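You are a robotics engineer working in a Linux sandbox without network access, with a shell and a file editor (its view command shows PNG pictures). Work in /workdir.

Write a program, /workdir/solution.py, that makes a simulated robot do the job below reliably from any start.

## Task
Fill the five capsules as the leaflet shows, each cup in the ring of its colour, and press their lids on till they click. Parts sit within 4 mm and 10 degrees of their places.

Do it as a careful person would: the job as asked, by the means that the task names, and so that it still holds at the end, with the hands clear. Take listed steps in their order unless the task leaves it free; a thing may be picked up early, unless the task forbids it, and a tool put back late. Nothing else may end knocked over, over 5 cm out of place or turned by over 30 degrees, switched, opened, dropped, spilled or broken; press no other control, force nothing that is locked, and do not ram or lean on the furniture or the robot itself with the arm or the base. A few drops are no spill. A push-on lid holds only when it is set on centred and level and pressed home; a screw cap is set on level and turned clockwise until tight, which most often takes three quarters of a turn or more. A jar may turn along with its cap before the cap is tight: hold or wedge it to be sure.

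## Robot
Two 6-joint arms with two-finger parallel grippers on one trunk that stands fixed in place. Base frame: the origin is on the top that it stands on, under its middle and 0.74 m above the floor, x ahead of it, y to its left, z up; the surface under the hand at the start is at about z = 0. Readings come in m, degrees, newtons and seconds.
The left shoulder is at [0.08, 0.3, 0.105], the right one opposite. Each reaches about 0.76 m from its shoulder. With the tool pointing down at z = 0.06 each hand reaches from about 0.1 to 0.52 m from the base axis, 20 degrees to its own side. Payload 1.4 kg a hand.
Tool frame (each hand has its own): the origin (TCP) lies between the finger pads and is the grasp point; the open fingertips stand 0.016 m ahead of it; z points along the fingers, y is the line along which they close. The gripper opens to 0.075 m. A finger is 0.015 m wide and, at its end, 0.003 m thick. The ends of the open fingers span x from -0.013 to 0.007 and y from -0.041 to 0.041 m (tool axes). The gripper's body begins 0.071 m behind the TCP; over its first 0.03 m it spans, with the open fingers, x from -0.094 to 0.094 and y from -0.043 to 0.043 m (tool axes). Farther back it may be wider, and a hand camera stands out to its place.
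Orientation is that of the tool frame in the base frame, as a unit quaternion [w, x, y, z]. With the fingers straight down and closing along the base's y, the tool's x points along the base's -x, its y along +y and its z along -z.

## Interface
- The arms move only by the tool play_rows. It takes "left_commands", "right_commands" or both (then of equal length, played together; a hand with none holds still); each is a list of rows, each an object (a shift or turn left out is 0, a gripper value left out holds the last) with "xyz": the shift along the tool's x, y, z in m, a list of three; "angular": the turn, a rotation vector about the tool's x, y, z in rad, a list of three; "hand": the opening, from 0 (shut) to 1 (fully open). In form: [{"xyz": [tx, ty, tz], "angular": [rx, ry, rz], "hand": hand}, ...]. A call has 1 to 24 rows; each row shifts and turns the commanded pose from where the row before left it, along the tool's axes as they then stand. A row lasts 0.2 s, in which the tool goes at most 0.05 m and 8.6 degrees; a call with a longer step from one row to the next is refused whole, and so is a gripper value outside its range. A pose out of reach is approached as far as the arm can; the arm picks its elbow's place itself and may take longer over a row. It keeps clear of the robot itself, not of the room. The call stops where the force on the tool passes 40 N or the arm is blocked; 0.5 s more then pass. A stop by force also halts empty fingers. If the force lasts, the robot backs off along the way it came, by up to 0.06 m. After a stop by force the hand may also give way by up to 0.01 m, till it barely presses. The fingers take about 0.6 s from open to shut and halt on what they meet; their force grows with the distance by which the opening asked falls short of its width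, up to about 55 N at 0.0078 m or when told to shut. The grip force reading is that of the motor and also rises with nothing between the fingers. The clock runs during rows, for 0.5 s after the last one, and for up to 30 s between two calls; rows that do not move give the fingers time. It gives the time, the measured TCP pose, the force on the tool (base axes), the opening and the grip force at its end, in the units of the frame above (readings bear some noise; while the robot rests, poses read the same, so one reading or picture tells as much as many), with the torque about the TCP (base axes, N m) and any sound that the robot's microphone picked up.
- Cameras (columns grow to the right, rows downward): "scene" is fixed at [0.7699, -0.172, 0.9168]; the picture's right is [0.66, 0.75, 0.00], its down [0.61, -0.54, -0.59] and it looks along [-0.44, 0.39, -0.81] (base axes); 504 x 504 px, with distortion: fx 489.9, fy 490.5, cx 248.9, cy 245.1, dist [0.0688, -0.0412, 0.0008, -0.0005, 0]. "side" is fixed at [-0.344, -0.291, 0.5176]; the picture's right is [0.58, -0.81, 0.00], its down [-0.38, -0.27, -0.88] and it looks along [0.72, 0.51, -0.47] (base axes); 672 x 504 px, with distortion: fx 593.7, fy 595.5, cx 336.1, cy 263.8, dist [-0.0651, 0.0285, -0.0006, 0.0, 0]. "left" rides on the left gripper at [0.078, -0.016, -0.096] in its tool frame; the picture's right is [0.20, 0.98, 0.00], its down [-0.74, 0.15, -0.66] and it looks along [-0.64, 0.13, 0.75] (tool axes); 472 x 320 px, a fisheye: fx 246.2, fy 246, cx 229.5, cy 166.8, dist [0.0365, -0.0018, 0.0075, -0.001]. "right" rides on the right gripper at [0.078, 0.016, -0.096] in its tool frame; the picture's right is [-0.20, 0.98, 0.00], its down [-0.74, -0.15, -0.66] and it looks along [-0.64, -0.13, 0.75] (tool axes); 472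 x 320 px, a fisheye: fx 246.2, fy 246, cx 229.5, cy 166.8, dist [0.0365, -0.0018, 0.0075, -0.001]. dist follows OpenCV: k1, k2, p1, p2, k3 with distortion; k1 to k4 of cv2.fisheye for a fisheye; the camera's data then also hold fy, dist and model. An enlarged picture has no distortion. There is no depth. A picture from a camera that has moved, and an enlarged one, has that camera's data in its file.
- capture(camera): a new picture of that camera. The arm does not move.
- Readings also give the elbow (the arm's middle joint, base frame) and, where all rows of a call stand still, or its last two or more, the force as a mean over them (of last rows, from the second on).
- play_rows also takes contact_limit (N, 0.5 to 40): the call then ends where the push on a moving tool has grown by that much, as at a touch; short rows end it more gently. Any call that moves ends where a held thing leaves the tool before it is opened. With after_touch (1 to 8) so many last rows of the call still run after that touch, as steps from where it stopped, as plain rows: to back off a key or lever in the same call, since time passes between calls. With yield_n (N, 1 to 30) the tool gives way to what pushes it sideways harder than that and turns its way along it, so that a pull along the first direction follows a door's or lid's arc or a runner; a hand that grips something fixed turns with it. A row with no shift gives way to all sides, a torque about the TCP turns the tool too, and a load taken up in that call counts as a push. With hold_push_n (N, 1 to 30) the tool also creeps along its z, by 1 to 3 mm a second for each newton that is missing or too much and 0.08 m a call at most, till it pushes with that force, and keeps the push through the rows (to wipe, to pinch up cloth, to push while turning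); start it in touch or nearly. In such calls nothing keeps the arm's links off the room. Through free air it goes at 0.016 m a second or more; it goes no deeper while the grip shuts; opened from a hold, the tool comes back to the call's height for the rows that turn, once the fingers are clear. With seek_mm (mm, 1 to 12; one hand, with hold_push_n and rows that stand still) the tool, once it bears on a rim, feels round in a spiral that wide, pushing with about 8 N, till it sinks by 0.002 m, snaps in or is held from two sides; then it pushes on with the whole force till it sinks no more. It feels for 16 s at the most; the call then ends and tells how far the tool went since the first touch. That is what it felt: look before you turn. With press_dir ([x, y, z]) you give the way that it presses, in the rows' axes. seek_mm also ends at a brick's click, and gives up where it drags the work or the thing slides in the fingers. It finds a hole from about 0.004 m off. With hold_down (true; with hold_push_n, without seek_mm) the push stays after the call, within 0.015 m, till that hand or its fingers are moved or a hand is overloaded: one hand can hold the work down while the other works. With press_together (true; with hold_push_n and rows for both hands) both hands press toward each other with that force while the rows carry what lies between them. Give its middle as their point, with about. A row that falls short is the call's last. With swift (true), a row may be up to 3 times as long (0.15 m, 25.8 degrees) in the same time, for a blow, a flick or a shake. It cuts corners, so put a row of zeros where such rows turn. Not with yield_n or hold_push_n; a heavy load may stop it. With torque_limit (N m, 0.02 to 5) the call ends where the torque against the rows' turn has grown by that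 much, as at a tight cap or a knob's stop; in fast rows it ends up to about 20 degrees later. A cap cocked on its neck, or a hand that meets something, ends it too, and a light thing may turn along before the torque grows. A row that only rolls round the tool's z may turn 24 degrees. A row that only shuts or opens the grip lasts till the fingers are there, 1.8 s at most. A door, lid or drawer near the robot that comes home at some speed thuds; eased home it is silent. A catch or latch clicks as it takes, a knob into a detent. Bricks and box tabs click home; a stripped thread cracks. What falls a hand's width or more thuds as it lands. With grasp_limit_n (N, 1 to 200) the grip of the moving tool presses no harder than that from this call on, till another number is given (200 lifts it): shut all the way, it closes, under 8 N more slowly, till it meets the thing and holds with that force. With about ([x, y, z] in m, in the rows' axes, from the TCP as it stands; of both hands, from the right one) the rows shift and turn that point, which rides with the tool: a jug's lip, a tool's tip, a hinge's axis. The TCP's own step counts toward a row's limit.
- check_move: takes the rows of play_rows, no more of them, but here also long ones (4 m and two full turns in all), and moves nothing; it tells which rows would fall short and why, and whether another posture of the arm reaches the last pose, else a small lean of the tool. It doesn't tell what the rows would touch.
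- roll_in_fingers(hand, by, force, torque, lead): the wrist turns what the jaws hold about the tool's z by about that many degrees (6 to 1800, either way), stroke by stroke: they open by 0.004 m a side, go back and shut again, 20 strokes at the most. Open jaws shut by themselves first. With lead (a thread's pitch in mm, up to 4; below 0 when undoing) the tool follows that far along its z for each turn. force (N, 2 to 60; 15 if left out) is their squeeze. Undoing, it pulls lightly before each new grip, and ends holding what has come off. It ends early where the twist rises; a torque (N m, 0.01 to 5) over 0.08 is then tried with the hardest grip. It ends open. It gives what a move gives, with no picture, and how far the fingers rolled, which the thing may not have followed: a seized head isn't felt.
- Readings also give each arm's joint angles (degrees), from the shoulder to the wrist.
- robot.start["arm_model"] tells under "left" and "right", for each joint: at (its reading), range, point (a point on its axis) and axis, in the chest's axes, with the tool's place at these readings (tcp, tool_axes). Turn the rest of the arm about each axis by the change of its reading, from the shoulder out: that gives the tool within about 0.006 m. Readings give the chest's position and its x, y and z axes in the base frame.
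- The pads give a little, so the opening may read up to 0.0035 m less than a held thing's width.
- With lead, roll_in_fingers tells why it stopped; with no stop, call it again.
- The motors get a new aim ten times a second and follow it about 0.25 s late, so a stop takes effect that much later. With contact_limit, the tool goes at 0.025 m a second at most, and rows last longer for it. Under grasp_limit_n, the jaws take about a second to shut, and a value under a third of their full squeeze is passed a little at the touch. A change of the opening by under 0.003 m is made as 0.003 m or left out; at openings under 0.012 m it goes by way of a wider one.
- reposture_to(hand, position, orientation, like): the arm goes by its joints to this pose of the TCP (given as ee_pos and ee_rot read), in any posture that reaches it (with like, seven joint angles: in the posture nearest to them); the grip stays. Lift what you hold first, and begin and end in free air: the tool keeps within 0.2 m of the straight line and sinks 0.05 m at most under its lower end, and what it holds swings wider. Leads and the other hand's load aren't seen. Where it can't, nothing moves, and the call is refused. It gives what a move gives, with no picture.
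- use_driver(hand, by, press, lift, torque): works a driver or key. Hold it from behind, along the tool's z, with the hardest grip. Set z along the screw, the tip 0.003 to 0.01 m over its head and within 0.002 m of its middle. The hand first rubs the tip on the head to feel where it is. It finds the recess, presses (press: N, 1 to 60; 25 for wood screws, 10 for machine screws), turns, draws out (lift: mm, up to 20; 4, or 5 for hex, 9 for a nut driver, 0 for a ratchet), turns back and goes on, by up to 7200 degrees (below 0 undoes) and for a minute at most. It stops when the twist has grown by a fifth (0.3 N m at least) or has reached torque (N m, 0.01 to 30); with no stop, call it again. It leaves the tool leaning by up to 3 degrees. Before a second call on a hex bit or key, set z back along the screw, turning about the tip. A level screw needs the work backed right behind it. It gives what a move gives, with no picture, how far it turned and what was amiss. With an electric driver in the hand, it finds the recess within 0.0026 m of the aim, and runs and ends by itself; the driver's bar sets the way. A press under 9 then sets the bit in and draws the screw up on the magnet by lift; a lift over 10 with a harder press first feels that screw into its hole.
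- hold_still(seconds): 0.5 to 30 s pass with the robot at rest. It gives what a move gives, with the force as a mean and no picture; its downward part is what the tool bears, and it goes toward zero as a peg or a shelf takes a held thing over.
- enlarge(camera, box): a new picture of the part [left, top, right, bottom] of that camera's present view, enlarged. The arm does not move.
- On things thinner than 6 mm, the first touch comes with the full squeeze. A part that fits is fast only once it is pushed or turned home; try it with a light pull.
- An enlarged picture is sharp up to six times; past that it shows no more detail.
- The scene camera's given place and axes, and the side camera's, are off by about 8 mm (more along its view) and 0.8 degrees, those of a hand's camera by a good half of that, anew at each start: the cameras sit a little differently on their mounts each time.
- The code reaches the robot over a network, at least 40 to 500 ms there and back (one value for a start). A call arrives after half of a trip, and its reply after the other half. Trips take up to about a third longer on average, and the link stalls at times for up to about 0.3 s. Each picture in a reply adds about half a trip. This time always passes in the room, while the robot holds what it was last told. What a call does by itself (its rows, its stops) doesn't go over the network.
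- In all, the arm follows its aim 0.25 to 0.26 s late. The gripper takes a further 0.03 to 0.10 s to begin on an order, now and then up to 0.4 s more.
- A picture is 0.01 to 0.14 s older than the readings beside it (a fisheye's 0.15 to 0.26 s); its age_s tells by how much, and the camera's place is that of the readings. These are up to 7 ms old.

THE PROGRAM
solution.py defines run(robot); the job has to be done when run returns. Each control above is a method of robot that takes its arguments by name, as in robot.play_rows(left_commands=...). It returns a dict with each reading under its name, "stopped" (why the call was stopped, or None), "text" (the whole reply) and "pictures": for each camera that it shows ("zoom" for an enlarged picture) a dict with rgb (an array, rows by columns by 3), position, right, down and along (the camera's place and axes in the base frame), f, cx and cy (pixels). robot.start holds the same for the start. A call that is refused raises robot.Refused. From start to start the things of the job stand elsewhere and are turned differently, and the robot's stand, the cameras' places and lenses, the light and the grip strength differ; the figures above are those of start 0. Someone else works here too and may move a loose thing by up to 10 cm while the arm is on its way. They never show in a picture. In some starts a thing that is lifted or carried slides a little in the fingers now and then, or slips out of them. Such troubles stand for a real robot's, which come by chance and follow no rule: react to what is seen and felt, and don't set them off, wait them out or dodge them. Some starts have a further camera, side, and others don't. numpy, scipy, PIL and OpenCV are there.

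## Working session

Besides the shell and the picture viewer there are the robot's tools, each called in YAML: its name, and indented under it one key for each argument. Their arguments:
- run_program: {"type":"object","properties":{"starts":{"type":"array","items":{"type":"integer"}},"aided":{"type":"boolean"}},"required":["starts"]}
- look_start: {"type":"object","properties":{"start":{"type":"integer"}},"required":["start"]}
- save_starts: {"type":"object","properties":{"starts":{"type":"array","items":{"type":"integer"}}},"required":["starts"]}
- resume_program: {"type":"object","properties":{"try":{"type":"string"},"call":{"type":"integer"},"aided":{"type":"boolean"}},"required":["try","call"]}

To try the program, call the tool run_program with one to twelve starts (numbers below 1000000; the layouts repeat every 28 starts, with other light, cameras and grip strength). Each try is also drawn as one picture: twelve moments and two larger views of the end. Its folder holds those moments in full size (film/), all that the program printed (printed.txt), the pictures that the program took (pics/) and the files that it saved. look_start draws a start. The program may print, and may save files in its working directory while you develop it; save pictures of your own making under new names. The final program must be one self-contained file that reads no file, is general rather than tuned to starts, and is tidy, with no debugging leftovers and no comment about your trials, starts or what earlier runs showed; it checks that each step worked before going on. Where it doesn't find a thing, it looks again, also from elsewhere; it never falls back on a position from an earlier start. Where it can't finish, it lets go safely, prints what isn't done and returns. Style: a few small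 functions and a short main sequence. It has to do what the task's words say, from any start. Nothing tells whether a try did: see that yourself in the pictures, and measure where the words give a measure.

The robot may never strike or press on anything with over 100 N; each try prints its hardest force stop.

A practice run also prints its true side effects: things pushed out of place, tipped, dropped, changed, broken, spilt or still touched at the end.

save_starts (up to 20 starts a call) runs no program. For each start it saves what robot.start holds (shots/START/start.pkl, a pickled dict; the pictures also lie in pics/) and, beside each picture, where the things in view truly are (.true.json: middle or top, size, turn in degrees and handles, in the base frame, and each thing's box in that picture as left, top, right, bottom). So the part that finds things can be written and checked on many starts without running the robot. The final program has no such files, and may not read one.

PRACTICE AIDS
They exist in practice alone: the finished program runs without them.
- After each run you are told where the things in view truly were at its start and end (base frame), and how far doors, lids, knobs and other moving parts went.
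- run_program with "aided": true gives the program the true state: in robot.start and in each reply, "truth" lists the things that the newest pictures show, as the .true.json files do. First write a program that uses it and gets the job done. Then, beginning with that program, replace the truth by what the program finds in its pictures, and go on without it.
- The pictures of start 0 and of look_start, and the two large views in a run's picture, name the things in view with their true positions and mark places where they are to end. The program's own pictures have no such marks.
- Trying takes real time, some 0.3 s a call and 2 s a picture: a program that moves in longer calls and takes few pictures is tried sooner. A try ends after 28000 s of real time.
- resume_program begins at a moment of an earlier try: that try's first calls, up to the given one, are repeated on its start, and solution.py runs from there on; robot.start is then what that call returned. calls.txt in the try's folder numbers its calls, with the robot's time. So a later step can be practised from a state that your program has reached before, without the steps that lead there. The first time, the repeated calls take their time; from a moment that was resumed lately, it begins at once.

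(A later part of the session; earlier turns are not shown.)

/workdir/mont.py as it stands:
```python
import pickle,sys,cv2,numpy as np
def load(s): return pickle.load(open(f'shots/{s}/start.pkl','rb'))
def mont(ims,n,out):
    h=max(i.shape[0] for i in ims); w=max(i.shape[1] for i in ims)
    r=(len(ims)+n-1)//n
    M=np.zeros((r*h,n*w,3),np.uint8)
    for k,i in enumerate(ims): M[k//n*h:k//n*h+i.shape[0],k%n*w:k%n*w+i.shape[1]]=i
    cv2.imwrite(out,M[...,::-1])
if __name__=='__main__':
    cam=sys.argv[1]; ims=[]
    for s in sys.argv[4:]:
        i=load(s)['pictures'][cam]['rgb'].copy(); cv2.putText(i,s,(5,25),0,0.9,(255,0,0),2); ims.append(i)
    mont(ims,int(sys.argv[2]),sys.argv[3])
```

View /workdir/v/a.png

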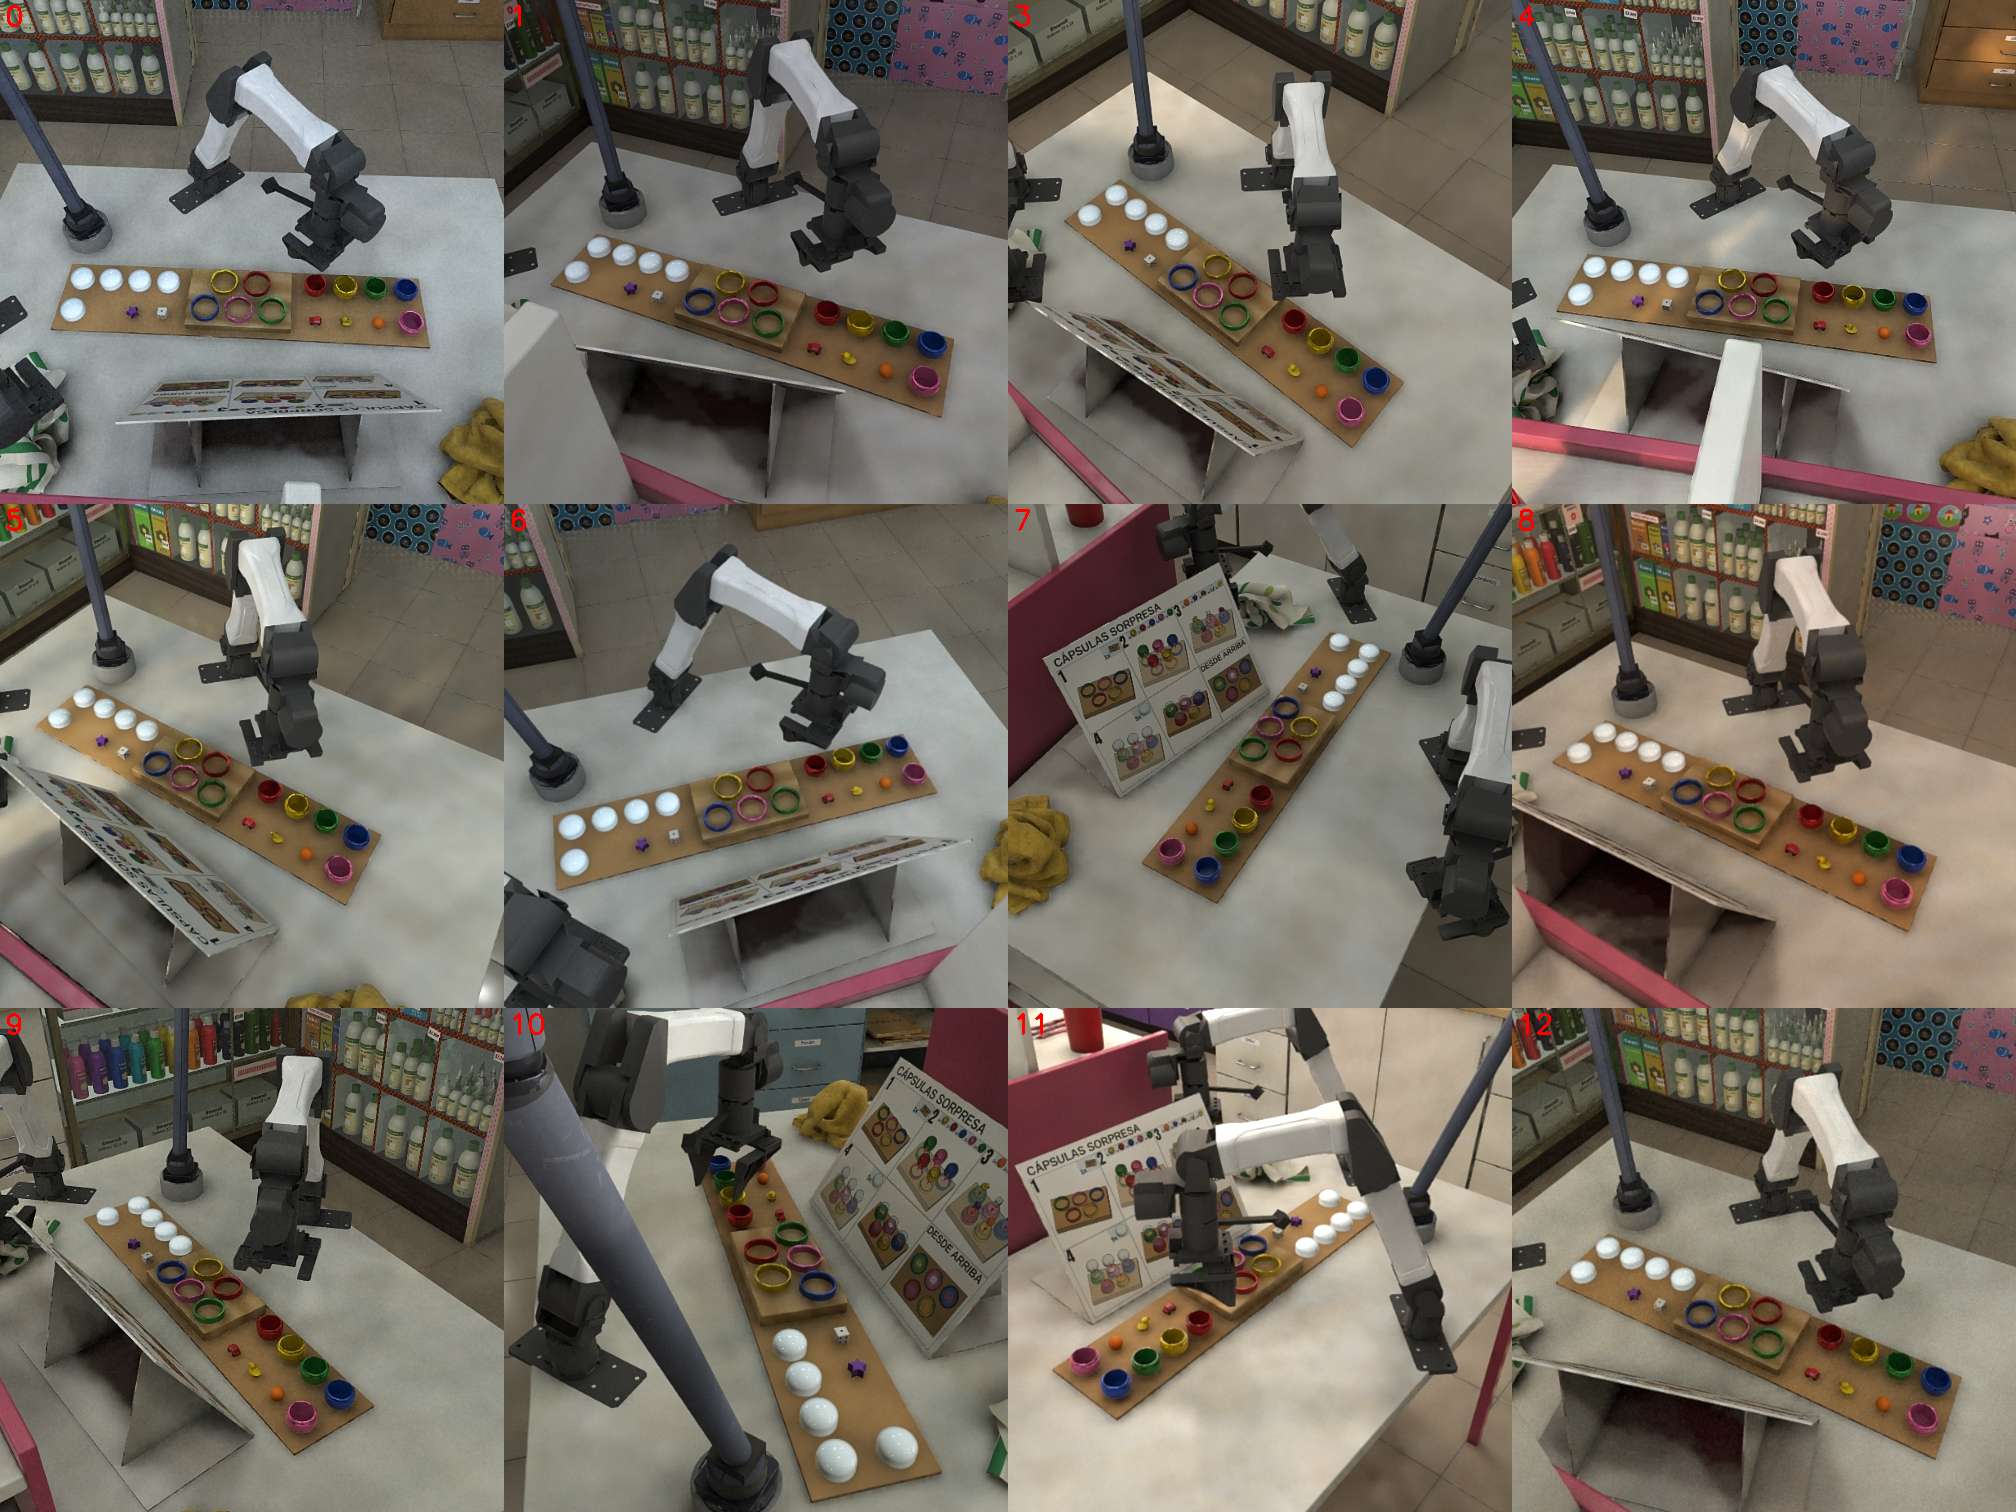

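View /workdir/v/b.png

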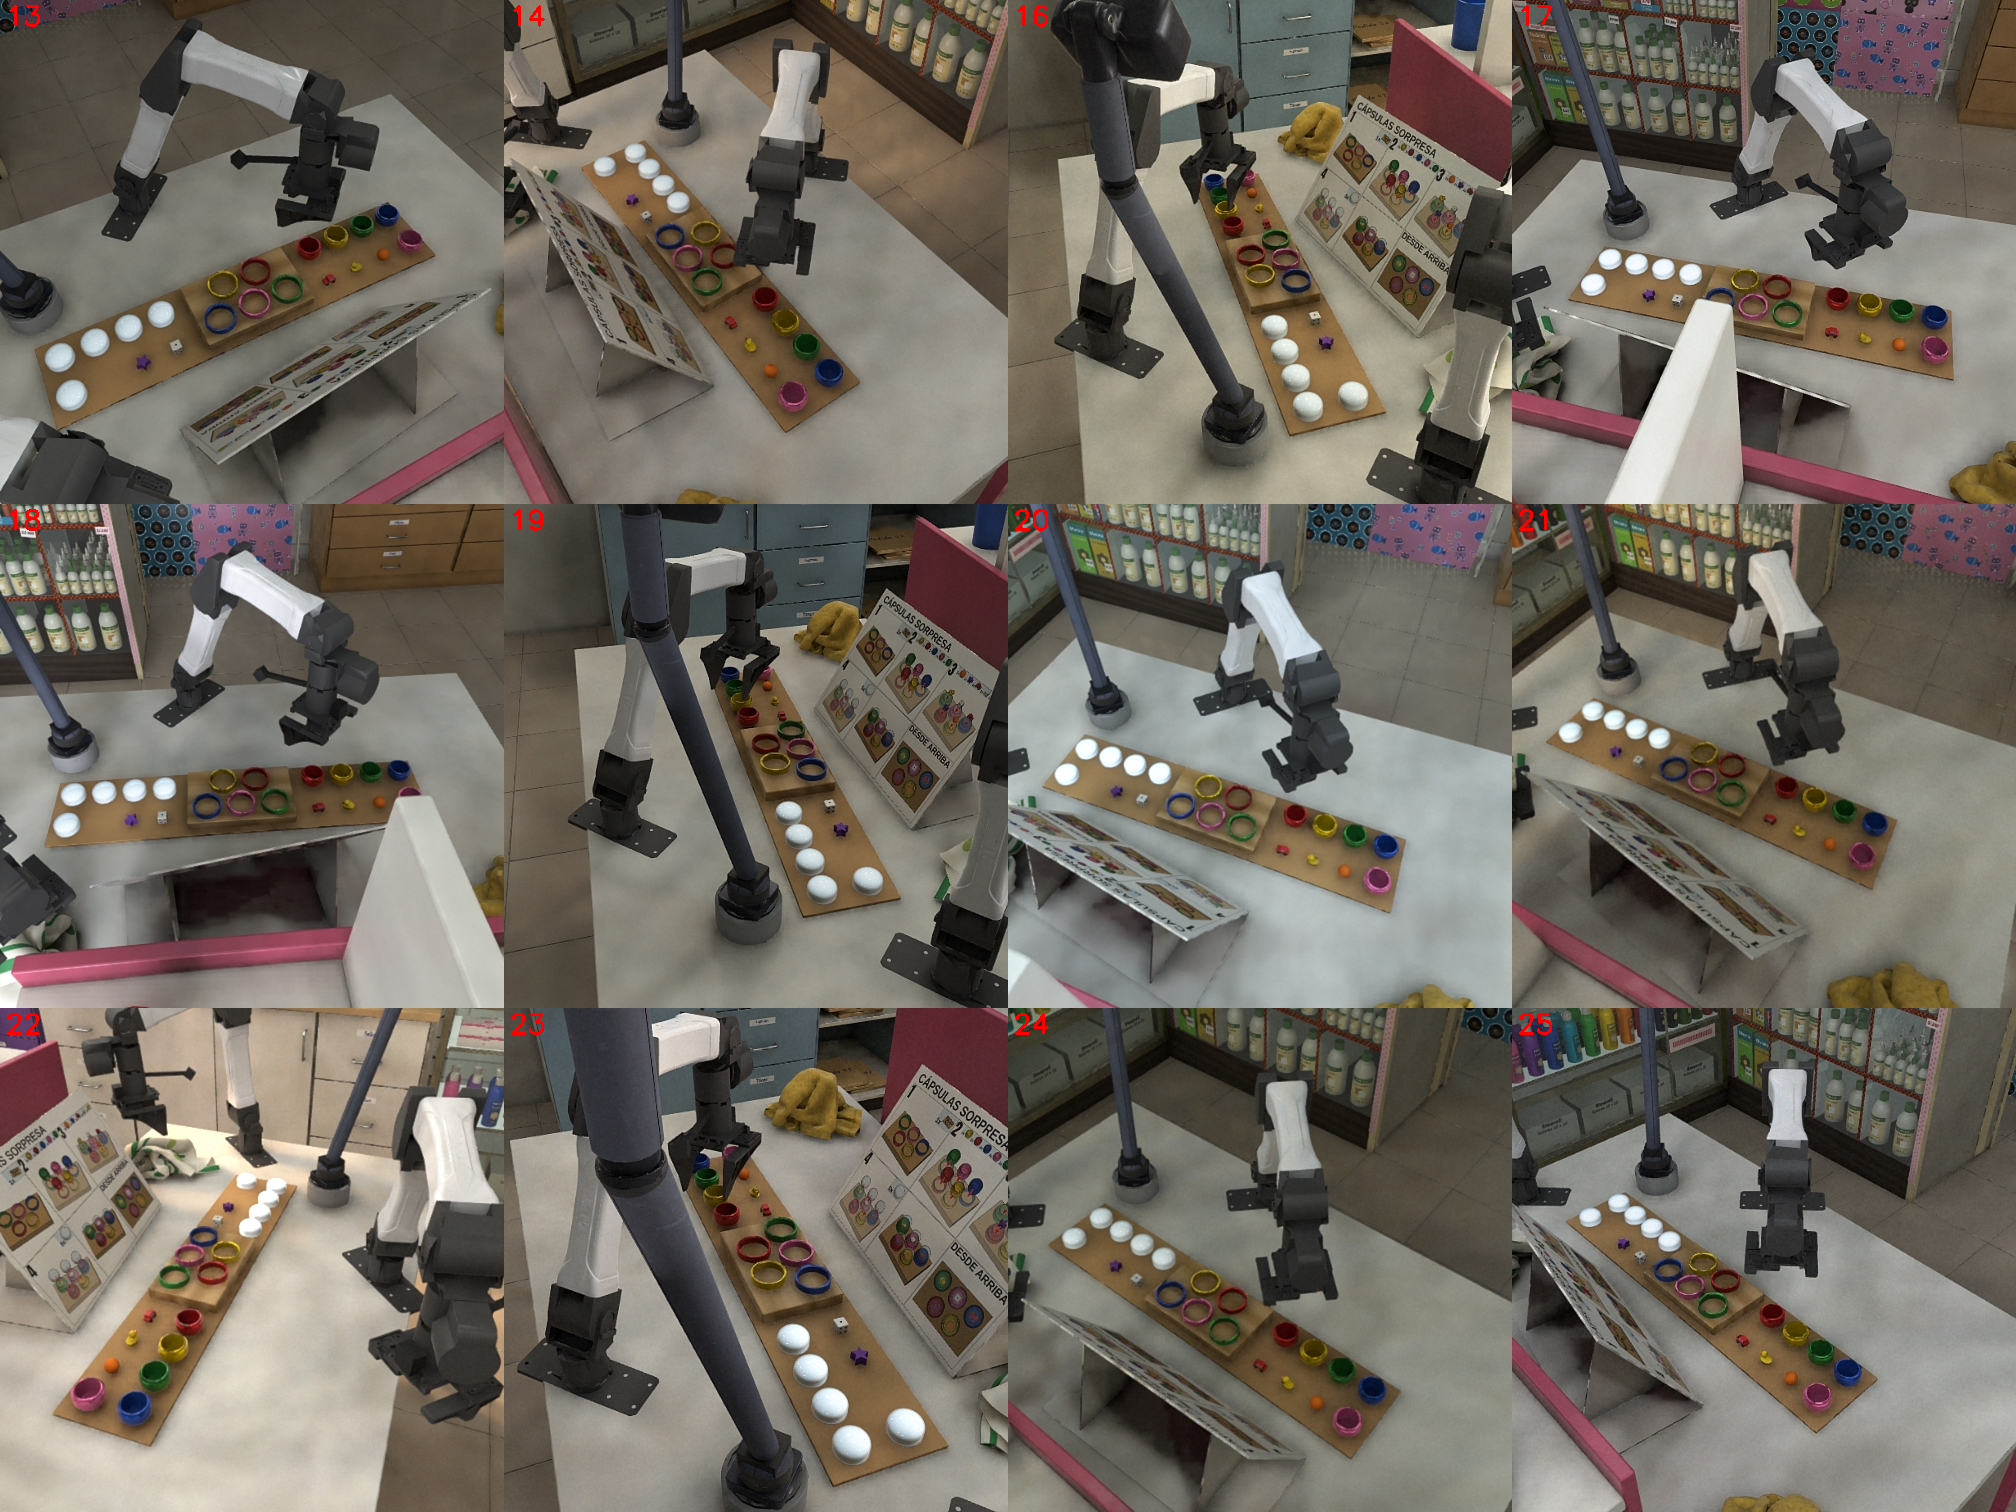

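```bash
cd /workdir; python3 - <<'E'
import json,os,pickle,numpy as np,collections
D=collections.defaultdict(list)
for s in sorted(map(int,os.listdir('shots'))):
    T=json.load(open(f'shots/{s}/pics/000_scene.true.json'))['things']
    lids=sorted([t for t in T if 'lid' in t['name']],key=lambda t:t['centre'][1])
    for i,t in enumerate(lids): t['name']+=str(i)
    for t in T: D[t['name']].append(t['centre']+[t['yaw']]+t['size'])
for k,v in sorted(D.items()):
    v=np.array(v); print(k,v.mean(0).round(4),(v.max(0)-v.min(0)).round(4))
for s in sorted(map(int,os.listdir('shots'))):
    d=pickle.load(open(f'shots/{s}/start.pkl','rb'))
    print(s,[(c,p['rgb'].shape[:2],p['f']) for c,p in d['pictures'].items()],d['pictures']['side']['position'])
E
python3 mont.py side 3 v/a.png 0 1 3 4 5 6 7 8 9 10 11 12
```

```text
blue capsule cup [ 5.831e-01  4.110e-01  2.100e-02 -1.350e+02  4.800e-02  4.800e-02
  2.900e-02] [0.001 0.    0.    0.    0.    0.    0.   ]
bouncy ball [ 5.931e-01  3.130e-01  1.700e-02 -1.350e+02  2.400e-02  2.400e-02
  2.300e-02] [0.001 0.    0.    0.    0.    0.    0.   ]
capsule holder [ 3.680e-01  1.411e-01  2.400e-02 -1.350e+02  2.150e-01  1.350e-01
  3.500e-02] [0.    0.001 0.    0.    0.    0.    0.   ]
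clear capsule lid0 [ 1.52e-01 -1.28e-01  1.90e-02 -1.35e+02  4.90e-02  4.90e-02  2.60e-02] [0. 0. 0. 0. 0. 0. 0.]
clear capsule lid1 [ 9.80e-02 -7.40e-02  1.90e-02 -1.35e+02  4.90e-02  4.90e-02  2.60e-02] [0. 0. 0. 0. 0. 0. 0.]
clear capsule lid2 [ 1.42e-01 -3.00e-02  1.90e-02 -1.35e+02  4.90e-02  4.90e-02  2.60e-02] [0. 0. 0. 0. 0. 0. 0.]
clear capsule lid3 [ 1.86e-01  1.31e-02  1.90e-02 -1.35e+02  4.90e-02  4.90e-02  2.60e-02] [0.    0.001 0.    0.    0.    0.    0.   ]
clear capsule lid4 [ 2.30e-01  5.71e-02  1.90e-02 -1.35e+02  4.90e-02  4.90e-02  2.60e-02] [0.    0.001 0.    0.    0.    0.    0.   ]
green capsule cup [ 5.40e-01  3.67e-01  2.10e-02 -1.35e+02  4.80e-02  4.80e-02  2.90e-02] [0. 0. 0. 0. 0. 0. 0.]
pink capsule cup [ 6.371e-01  3.570e-01  2.100e-02 -1.350e+02  4.800e-02  4.800e-02
  2.900e-02] [0.001 0.    0.    0.    0.    0.    0.   ]
red capsule cup [ 4.520e-01  2.791e-01  2.100e-02 -1.350e+02  4.800e-02  4.800e-02
  2.900e-02] [0.    0.001 0.    0.    0.    0.    0.   ]
star eraser [ 2.41e-01 -4.10e-02  1.40e-02 -1.35e+02  2.60e-02  2.40e-02  1.50e-02] [0. 0. 0. 0. 0. 0. 0.]
toy car [ 5.06e-01  2.26e-01  1.40e-02 -1.35e+02  2.50e-02  1.50e-02  1.60e-02] [0. 0. 0. 0. 0. 0. 0.]
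toy die [ 2.84e-01  4.00e-03  1.50e-02 -1.35e+02  1.80e-02  1.80e-02  1.80e-02] [0. 0. 0. 0. 0. 0. 0.]
toy duck [ 5.491e-01  2.691e-01  1.700e-02 -1.350e+02  2.300e-02  1.800e-02
  2.200e-02] [0.001 0.001 0.    0.    0.    0.    0.   ]
yellow capsule cup [ 4.96e-01  3.23e-01  2.10e-02 -1.35e+02  4.80e-02  4.80e-02  2.90e-02] [0. 0. 0. 0. 0. 0. 0.]
0 [('scene', (504, 504), 489.9), ('right', (320, 472), 246.2), ('left', (320, 472), 246.2), ('side', (504, 672), 593.7)] [-0.344  -0.291   0.5176]
1 [('scene', (504, 504), 522.8), ('right', (320, 472), 246.2), ('left', (320, 472), 246.2), ('side', (504, 672), 483.3)] [-0.1164 -0.0782  0.9068]
3 [('scene', (504, 504), 680.2), ('right', (320, 472), 246.2), ('left', (320, 472), 246.2), ('side', (504, 672), 601.0)] [0.3079 0.4308 0.9869]
4 [('scene', (504, 504), 488.4), ('right', (320, 472), 246.2), ('left', (320, 472), 246.2), ('side', (504, 672), 640.6)] [0.2479 0.4065 1.0369]
5 [('scene', (504, 504), 477.6), ('right', (320, 472), 246.2), ('left', (320, 472), 246.2), ('side', (504, 672), 536.5)] [0.2824 0.4124 1.0138]
6 [('scene', (504, 504), 514.5), ('right', (320, 472), 246.2), ('left', (320, 472), 246.2), ('side', (504, 672), 645.1)] [0.2084 0.4245 1.0256]
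7 [('scene', (504, 504), 680.2), ('right', (320, 472), 246.2), ('left', (320, 472), 246.2), ('side', (504, 672), 567.6)] [0.0571 0.4115 1.0241]
8 [('scene', (504, 504), 517.6), ('right', (320, 472), 246.2), ('left', (320, 472), 246.2), ('side', (504, 672), 647.8)] [0.181  0.5035 1.3658]
9 [('scene', (504, 504), 680.2), ('right', (320, 472), 246.2), ('left', (320, 472), 246.2), ('side', (504, 672), 647.8)] [-0.6025 -0.1138  0.8491]
10 [('scene', (504, 504), 604.0), ('right', (320, 472), 246.2), ('left', (320, 472), 246.2), ('side', (504, 672), 511.5)] [0.5631 0.2697 1.0472]
11 [('scene', (504, 504), 680.2), ('right', (320, 472), 246.2), ('left', (320, 472), 246.2), ('side', (504, 672), 619.5)] [0.6137 0.0175 0.9937]
12 [('scene', (504, 504), 549.6), ('right', (320, 472), 246.2), ('left', (320, 472), 246.2), ('side', (504, 672), 647.8)] [-0.3503 -0.2901  1.105 ]
13 [('scene', (504, 504), 541.8), ('right', (320, 472), 246.2), ('left', (320, 472), 246.2), ('side', (504, 672), 647.8)] [0.0891 0.4367 1.3653]
14 [('scene', (504, 504), 680.2), ('right', (320, 472), 246.2), ('left', (320, 472), 246.2), ('side', (504, 672), 629.8)] [0.3028 0.4656 0.9873]
16 [('scene', (504, 504), 680.2), ('right', (320, 472), 246.2), ('left', (320, 472), 246.2), ('side', (504, 672), 625.9)] [ 0.5478 -0.13    1.0133]
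17 [('scene', (504, 504), 491.3), ('right', (320, 472), 246.2), ('left', (320, 472), 246.2), ('side', (504, 672), 647.8)] [0.1507 0.5787 1.3342]
18 [('scene', (504, 504), 485.3), ('right', (320, 472), 246.2), ('left', (320, 472), 246.2), ('side', (504, 672), 630.4)] [0.2569 0.4773 1.0113]
19 [('scene', (504, 504), 680.2), ('right', (320, 472), 246.2), ('left', (320, 472), 246.2), ('side', (504, 672), 633.6)] [ 0.5235 -0.1535  1.0101]
20 [('scene', (504, 504), 484.5), ('right', (320, 472), 246.2), ('left', (320, 472), 246.2), ('side', (504, 672), 647.8)] [0.2069 0.4694 1.0151]
21 [('scene', (504, 504), 468.2), ('right', (320, 472), 246.2), ('left', (320, 472), 246.2), ('side', (504, 672), 647.8)] [0.9035 1.2368 0.3811]
22 [('scene', (504, 504), 552.4), ('right', (320, 472), 246.2), ('left', (320, 472), 246.2), ('side', (504, 672), 612.9)] [-0.0581  0.2303  1.0618]
23 [('scene', (504, 504), 631.5), ('right', (320, 472), 246.2), ('left', (320, 472), 246.2), ('side', (504, 672), 647.8)] [ 0.7614 -0.0405  1.062 ]
24 [('scene', (504, 504), 680.2), ('right', (320, 472), 246.2), ('left', (320, 472), 246.2), ('side', (504, 672), 578.9)] [0.3241 0.9535 0.4459]
25 [('scene', (504, 504), 680.2), ('right', (320, 472), 246.2), ('left', (320, 472), 246.2), ('side', (504, 672), 540.2)] [-0.3773  0.0616  0.683 ]
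26 [('scene', (504, 504), 680.2), ('right', (320, 472), 246.2), ('left', (320, 472), 246.2), ('side', (504, 672), 647.8)] [0.1395 0.5065 1.3111]
27 [('scene', (504, 504), 473.8), ('right', (320, 472), 246.2), ('left', (320, 472), 246.2), ('side', (504, 672), 624.2)] [0.1952 0.4106 0.9775]
28 [('scene', (504, 504), 581.4), ('right', (320, 472), 246.2), ('left', (320, 472), 246.2), ('side', (504, 672), 647.8)] [0.1531 0.54   1.3521]
29 [('scene', (504, 504), 487.6), ('right', (320, 472), 246.2), ('left', (320, 472), 246.2), ('side', (504, 672), 647.8)] [0.1475 0.4134 1.0128]
30 [('scene', (504, 504), 606.1), ('right', (320, 472), 246.2), ('left', (320, 472), 246.2), ('side', (504, 672), 647.8)] [0.8487 1.2439 0.5093]
43 [('scene', (504, 504), 637.1), ('right', (320, 472), 246.2), ('left', (320, 472), 246.2), ('side', (504, 672), 554.7)] [0.3332 0.4646 1.0642]
```

View /workdir/v/a.png

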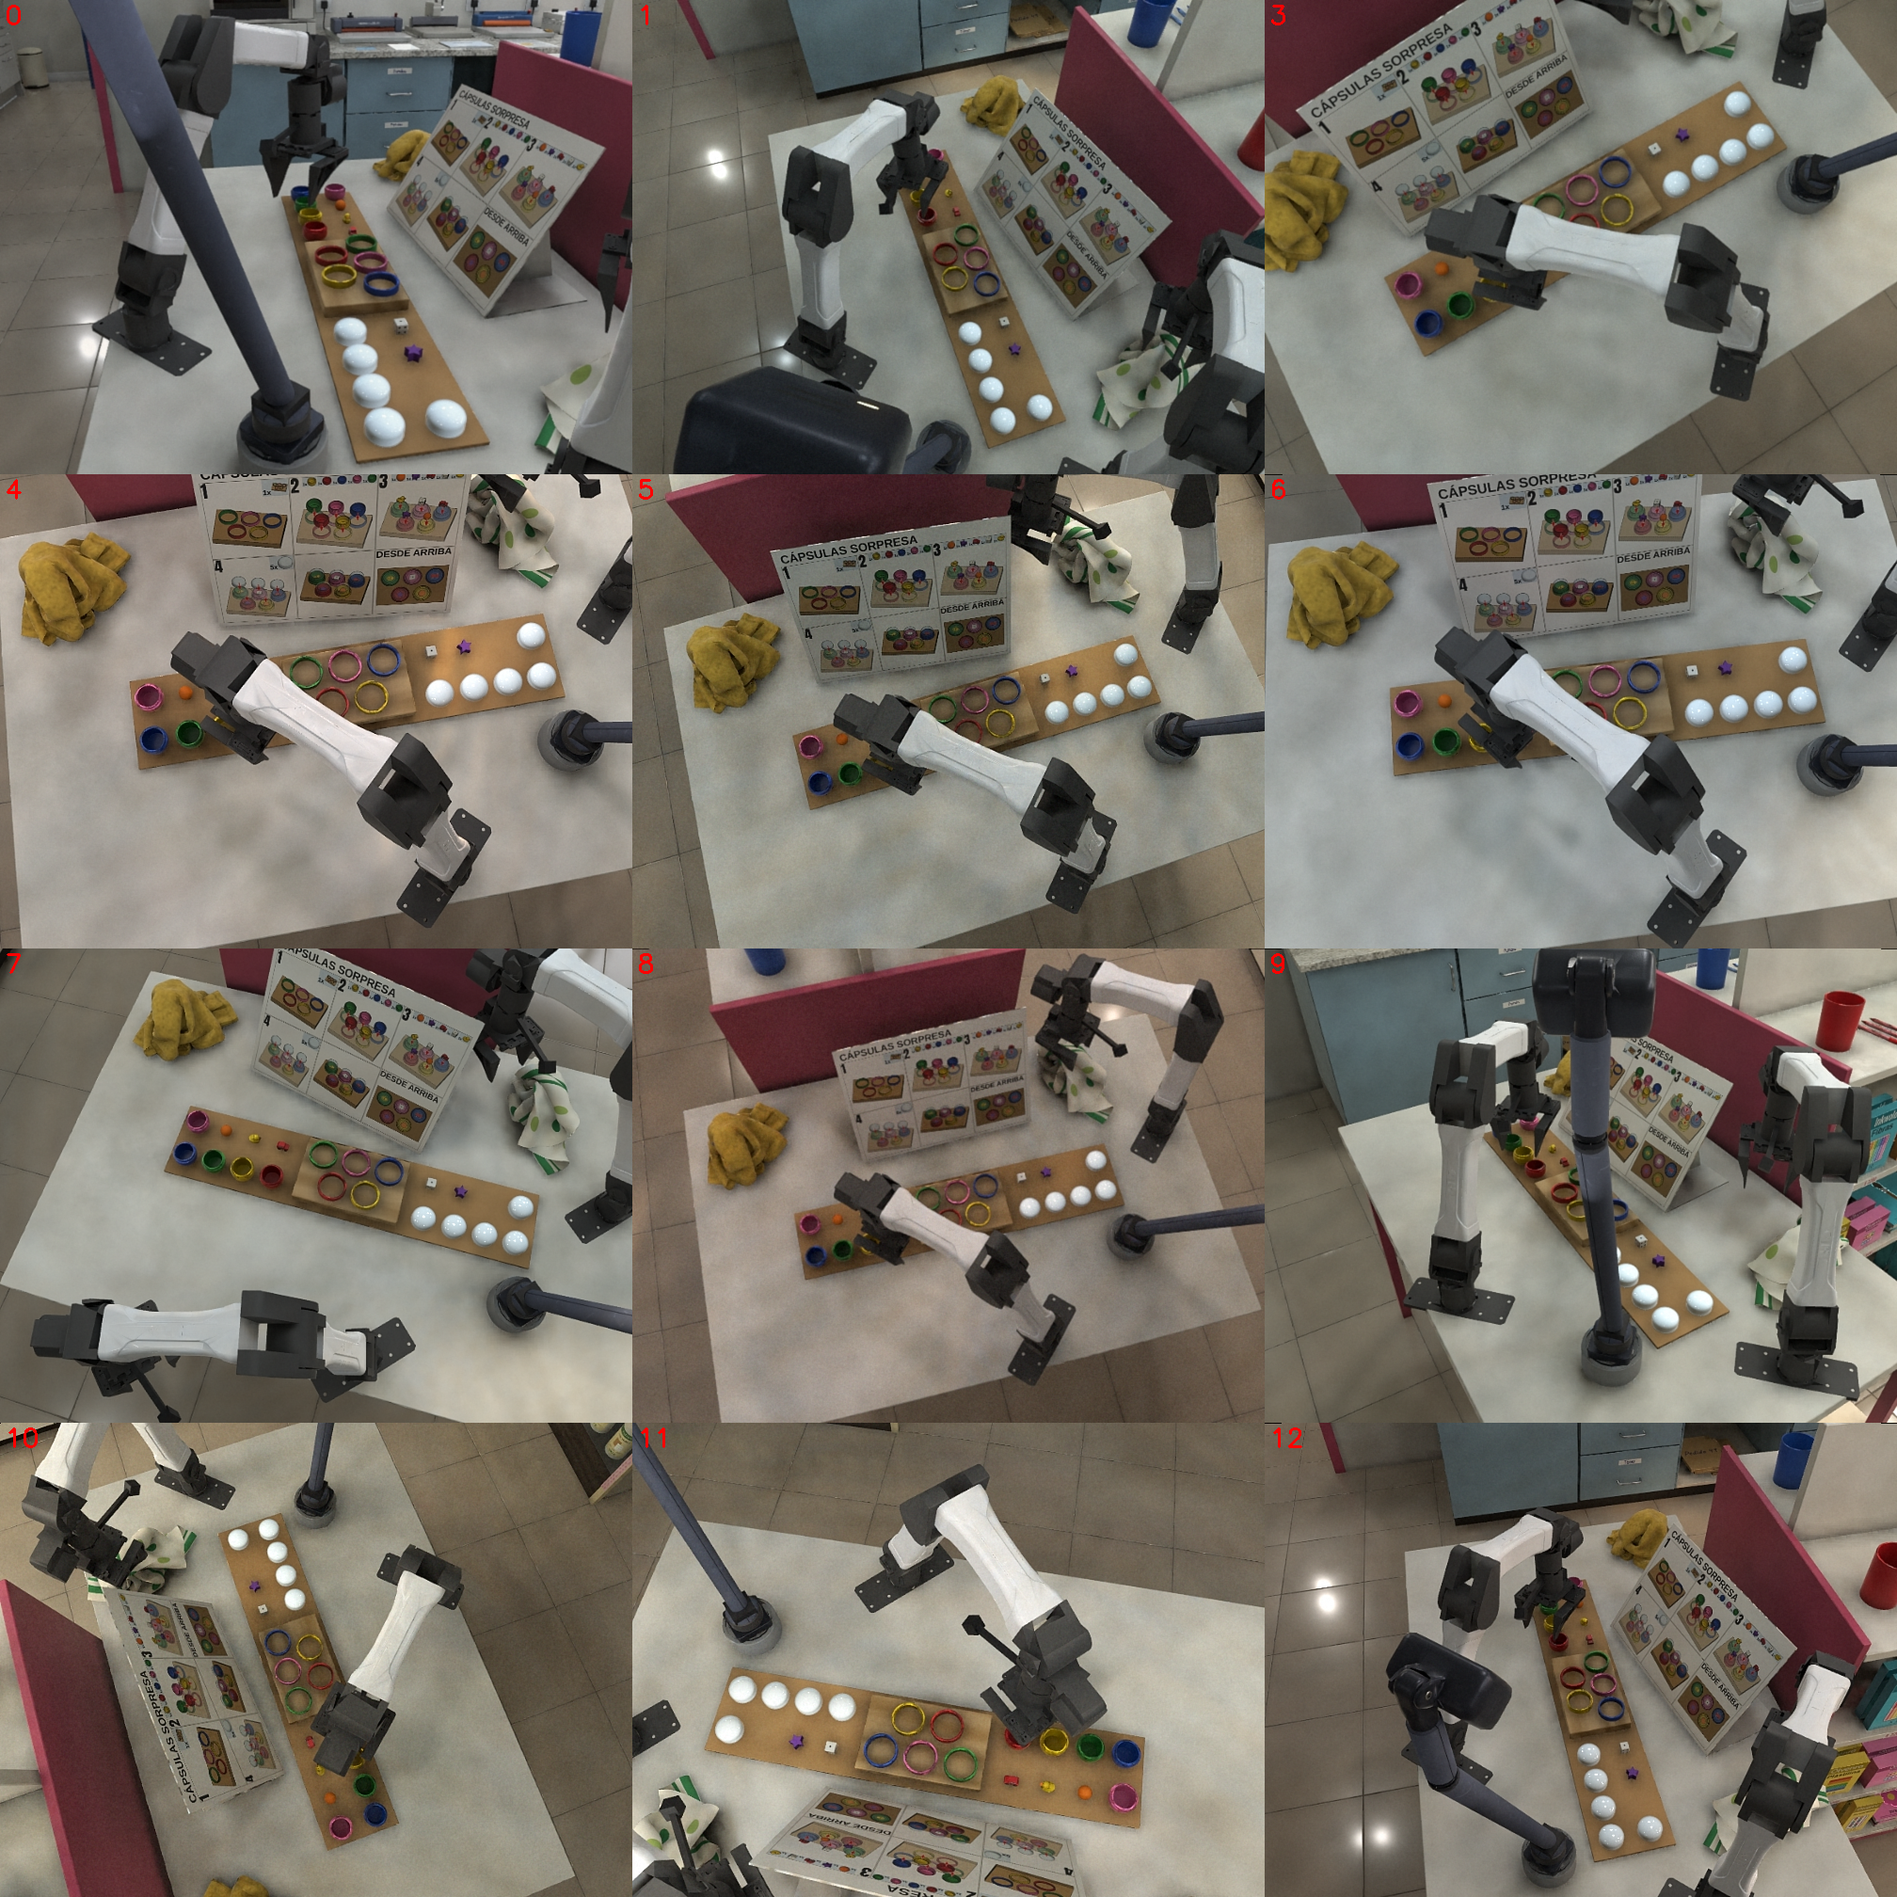

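```bash
cd /workdir; cat > solution.py <<'E'
import numpy as np
def run(robot):
    print(dir(robot))
    r=robot.enlarge(camera='side',box=[200,0,490,160])
    print(r['text']); print({k:v for k,v in r['pictures']['zoom'].items() if k!='rgb'}, r['pictures']['zoom']['rgb'].shape)
    r=robot.enlarge(camera='side',box=[380,0,490,110])
    r=robot.enlarge(camera='side',box=[380,60,490,170])
    r=robot.enlarge(camera='side',box=[290,60,400,170])
    r=robot.enlarge(camera='side',box=[430,150,600,270])
    r=robot.enlarge(camera='side',box=[300,160,450,290])
    r=robot.enlarge(camera='left',box=[150,80,310,280])
    print(r['text']); print({k:v for k,v in r['pictures']['zoom'].items() if k!='rgb'}, r['pictures']['zoom']['rgb'].shape)
E
```

```text
(no output)
```

run_program:
  starts: [4]

```text
start 4: the program ran to its end; ended at 1 s after 7 calls; force stops 0; side effects: none; picture: runs/003_start4/film.png
truly, at the start (base frame, m): capsule holder middle [0.368, 0.141, 0.024], turned -135.0 degrees; green capsule cup middle [0.54, 0.367, 0.021], turned -135.0 degrees; toy duck middle [0.549, 0.269, 0.017], turned -135.0 degrees; pink capsule cup middle [0.637, 0.357, 0.021], turned -135.0 degrees; toy die middle [0.284, 0.004, 0.015], turned -135.0 degrees; blue capsule cup middle [0.583, 0.411, 0.021], turned -135.0 degrees; toy car middle [0.506, 0.226, 0.014], turned -135.0 degrees; red capsule cup middle [0.452, 0.279, 0.021], turned -135.0 degrees; star eraser middle [0.241, -0.041, 0.014], turned -135.0 degrees; yellow capsule cup middle [0.496, 0.323, 0.021], turned -135.0 degrees; bouncy ball middle [0.593, 0.313, 0.017], turned -135.0 degrees; clear capsule lid middle [0.152, -0.128, 0.019], turned -135.0 degrees; clear capsule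 lid middle [0.23, 0.057, 0.019], turned -135.0 degrees; clear capsule lid middle [0.186, 0.013, 0.019], turned -135.0 degrees; clear capsule lid middle [0.142, -0.03, 0.019], turned -135.0 degrees; clear capsule lid middle [0.098, -0.074, 0.019], turned -135.0 degrees
truly, at the end (base frame, m): capsule holder middle [0.368, 0.141, 0.024], turned -135.0 degrees; green capsule cup middle [0.54, 0.367, 0.021], turned -135.0 degrees; toy duck middle [0.549, 0.269, 0.017], turned -135.0 degrees; pink capsule cup middle [0.637, 0.357, 0.021], turned -135.0 degrees; toy die middle [0.284, 0.004, 0.015], turned -135.0 degrees; blue capsule cup middle [0.583, 0.411, 0.021], turned -135.0 degrees; toy car middle [0.506, 0.226, 0.014], turned -135.0 degrees; red capsule cup middle [0.452, 0.279, 0.021], turned -135.0 degrees; star eraser middle [0.241, -0.041, 0.014], turned -135.0 degrees; yellow capsule cup middle [0.496, 0.323, 0.021], turned -135.0 degrees; bouncy ball middle [0.593, 0.313, 0.017], turned -135.0 degrees; clear capsule lid middle [0.152, -0.128, 0.019], turned -135.0 degrees; clear capsule lid middle [0.23, 0.057, 0.019], turned -135.0 degrees; clear capsule lid middle [0.186, 0.013, 0.019], turned -135.0 degrees; clear capsule lid middle [0.142, -0.03, 0.019], turned -135.0 degrees; clear capsule lid middle [0.098, -0.074, 0.019], turned -135.0 degrees
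['Refused', '__class__', '__delattr__', '__dict__', '__dir__', '__doc__', '__eq__', '__firstlineno__', '__format__', '__ge__', '__getattr__', '__getattribute__', '__getstate__', '__gt__', '__hash__', '__init__', '__init_subclass__', '__le__', '__lt__', '__module__', '__ne__', '__new__', '__reduce__', '__reduce_ex__', '__repr__', '__setattr__', '__sizeof__', '__static_attributes__', '__str__', '__subclasshook__', '__weakref__', '_answer', '_n', 'start']
2.29 times; it has an f, cx and cy of its own
{'position': array([0.2479, 0.4065, 1.0369]), 'right': array([-0.8151, -0.5793,  0.    ]), 'down': array([-0.566 ,  0.7964, -0.2129]), 'along': array([ 0.1233, -0.1736, -0.9771]), 'f': 1465.6, 'cx': 315.2, 'cy': 621.0, 'age_s': 0.025} (506, 672, 3)
2.16 times; it has an f, cx and cy of its own
{'position': array([0.3222, 0.2775, 0.2131]), 'right': array([-0.2078,  0.9779, -0.0211]), 'down': array([0.7391, 0.1711, 0.6514]), 'along': array([ 0.6406,  0.1198, -0.7585]), 'f': 531.6, 'cx': 234.5, 'cy': 201.2, 'age_s': 0.199} (472, 472, 3)
```

```bash
cd /workdir; ls -R runs/003_start4; cat runs/003_start4/calls.txt; python3 - <<'E'
import cv2,glob
from mont import mont
fs=sorted(glob.glob('runs/003_start4/pics/*zoom*.png'));print(fs)
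mont([cv2.imread(f)[...,::-1] for f in fs],3,'v/a.png')
E
```

```text
runs/003_start4:
calls.txt
film
film.png
pics
printed.txt
solution.py

runs/003_start4/film:
00_0s.png
01_0s.png
02_0s.png
03_0s.png
04_0s.png
05_0s.png
06_1s.png
07_1s.png
08_1s.png
09_1s.png
10_1s.png
11_1s.png

runs/003_start4/pics:
000_left.json
000_left.png
000_right.json
000_right.png
000_scene.json
000_scene.png
000_side.json
000_side.png
001_zoom.json
001_zoom.png
002_zoom.json
002_zoom.png
003_zoom.json
003_zoom.png
004_zoom.json
004_zoom.png
005_zoom.json
005_zoom.png
006_zoom.json
006_zoom.png
007_zoom.json
007_zoom.png
1 0.1 s enlarge
2 0.2 s enlarge
3 0.4 s enlarge
4 0.5 s enlarge
5 0.7 s enlarge
6 0.8 s enlarge
7 0.9 s enlarge
['runs/003_start4/pics/001_zoom.png', 'runs/003_start4/pics/002_zoom.png', 'runs/003_start4/pics/003_zoom.png', 'runs/003_start4/pics/004_zoom.png', 'runs/003_start4/pics/005_zoom.png', 'runs/003_start4/pics/006_zoom.png', 'runs/003_start4/pics/007_zoom.png']
```

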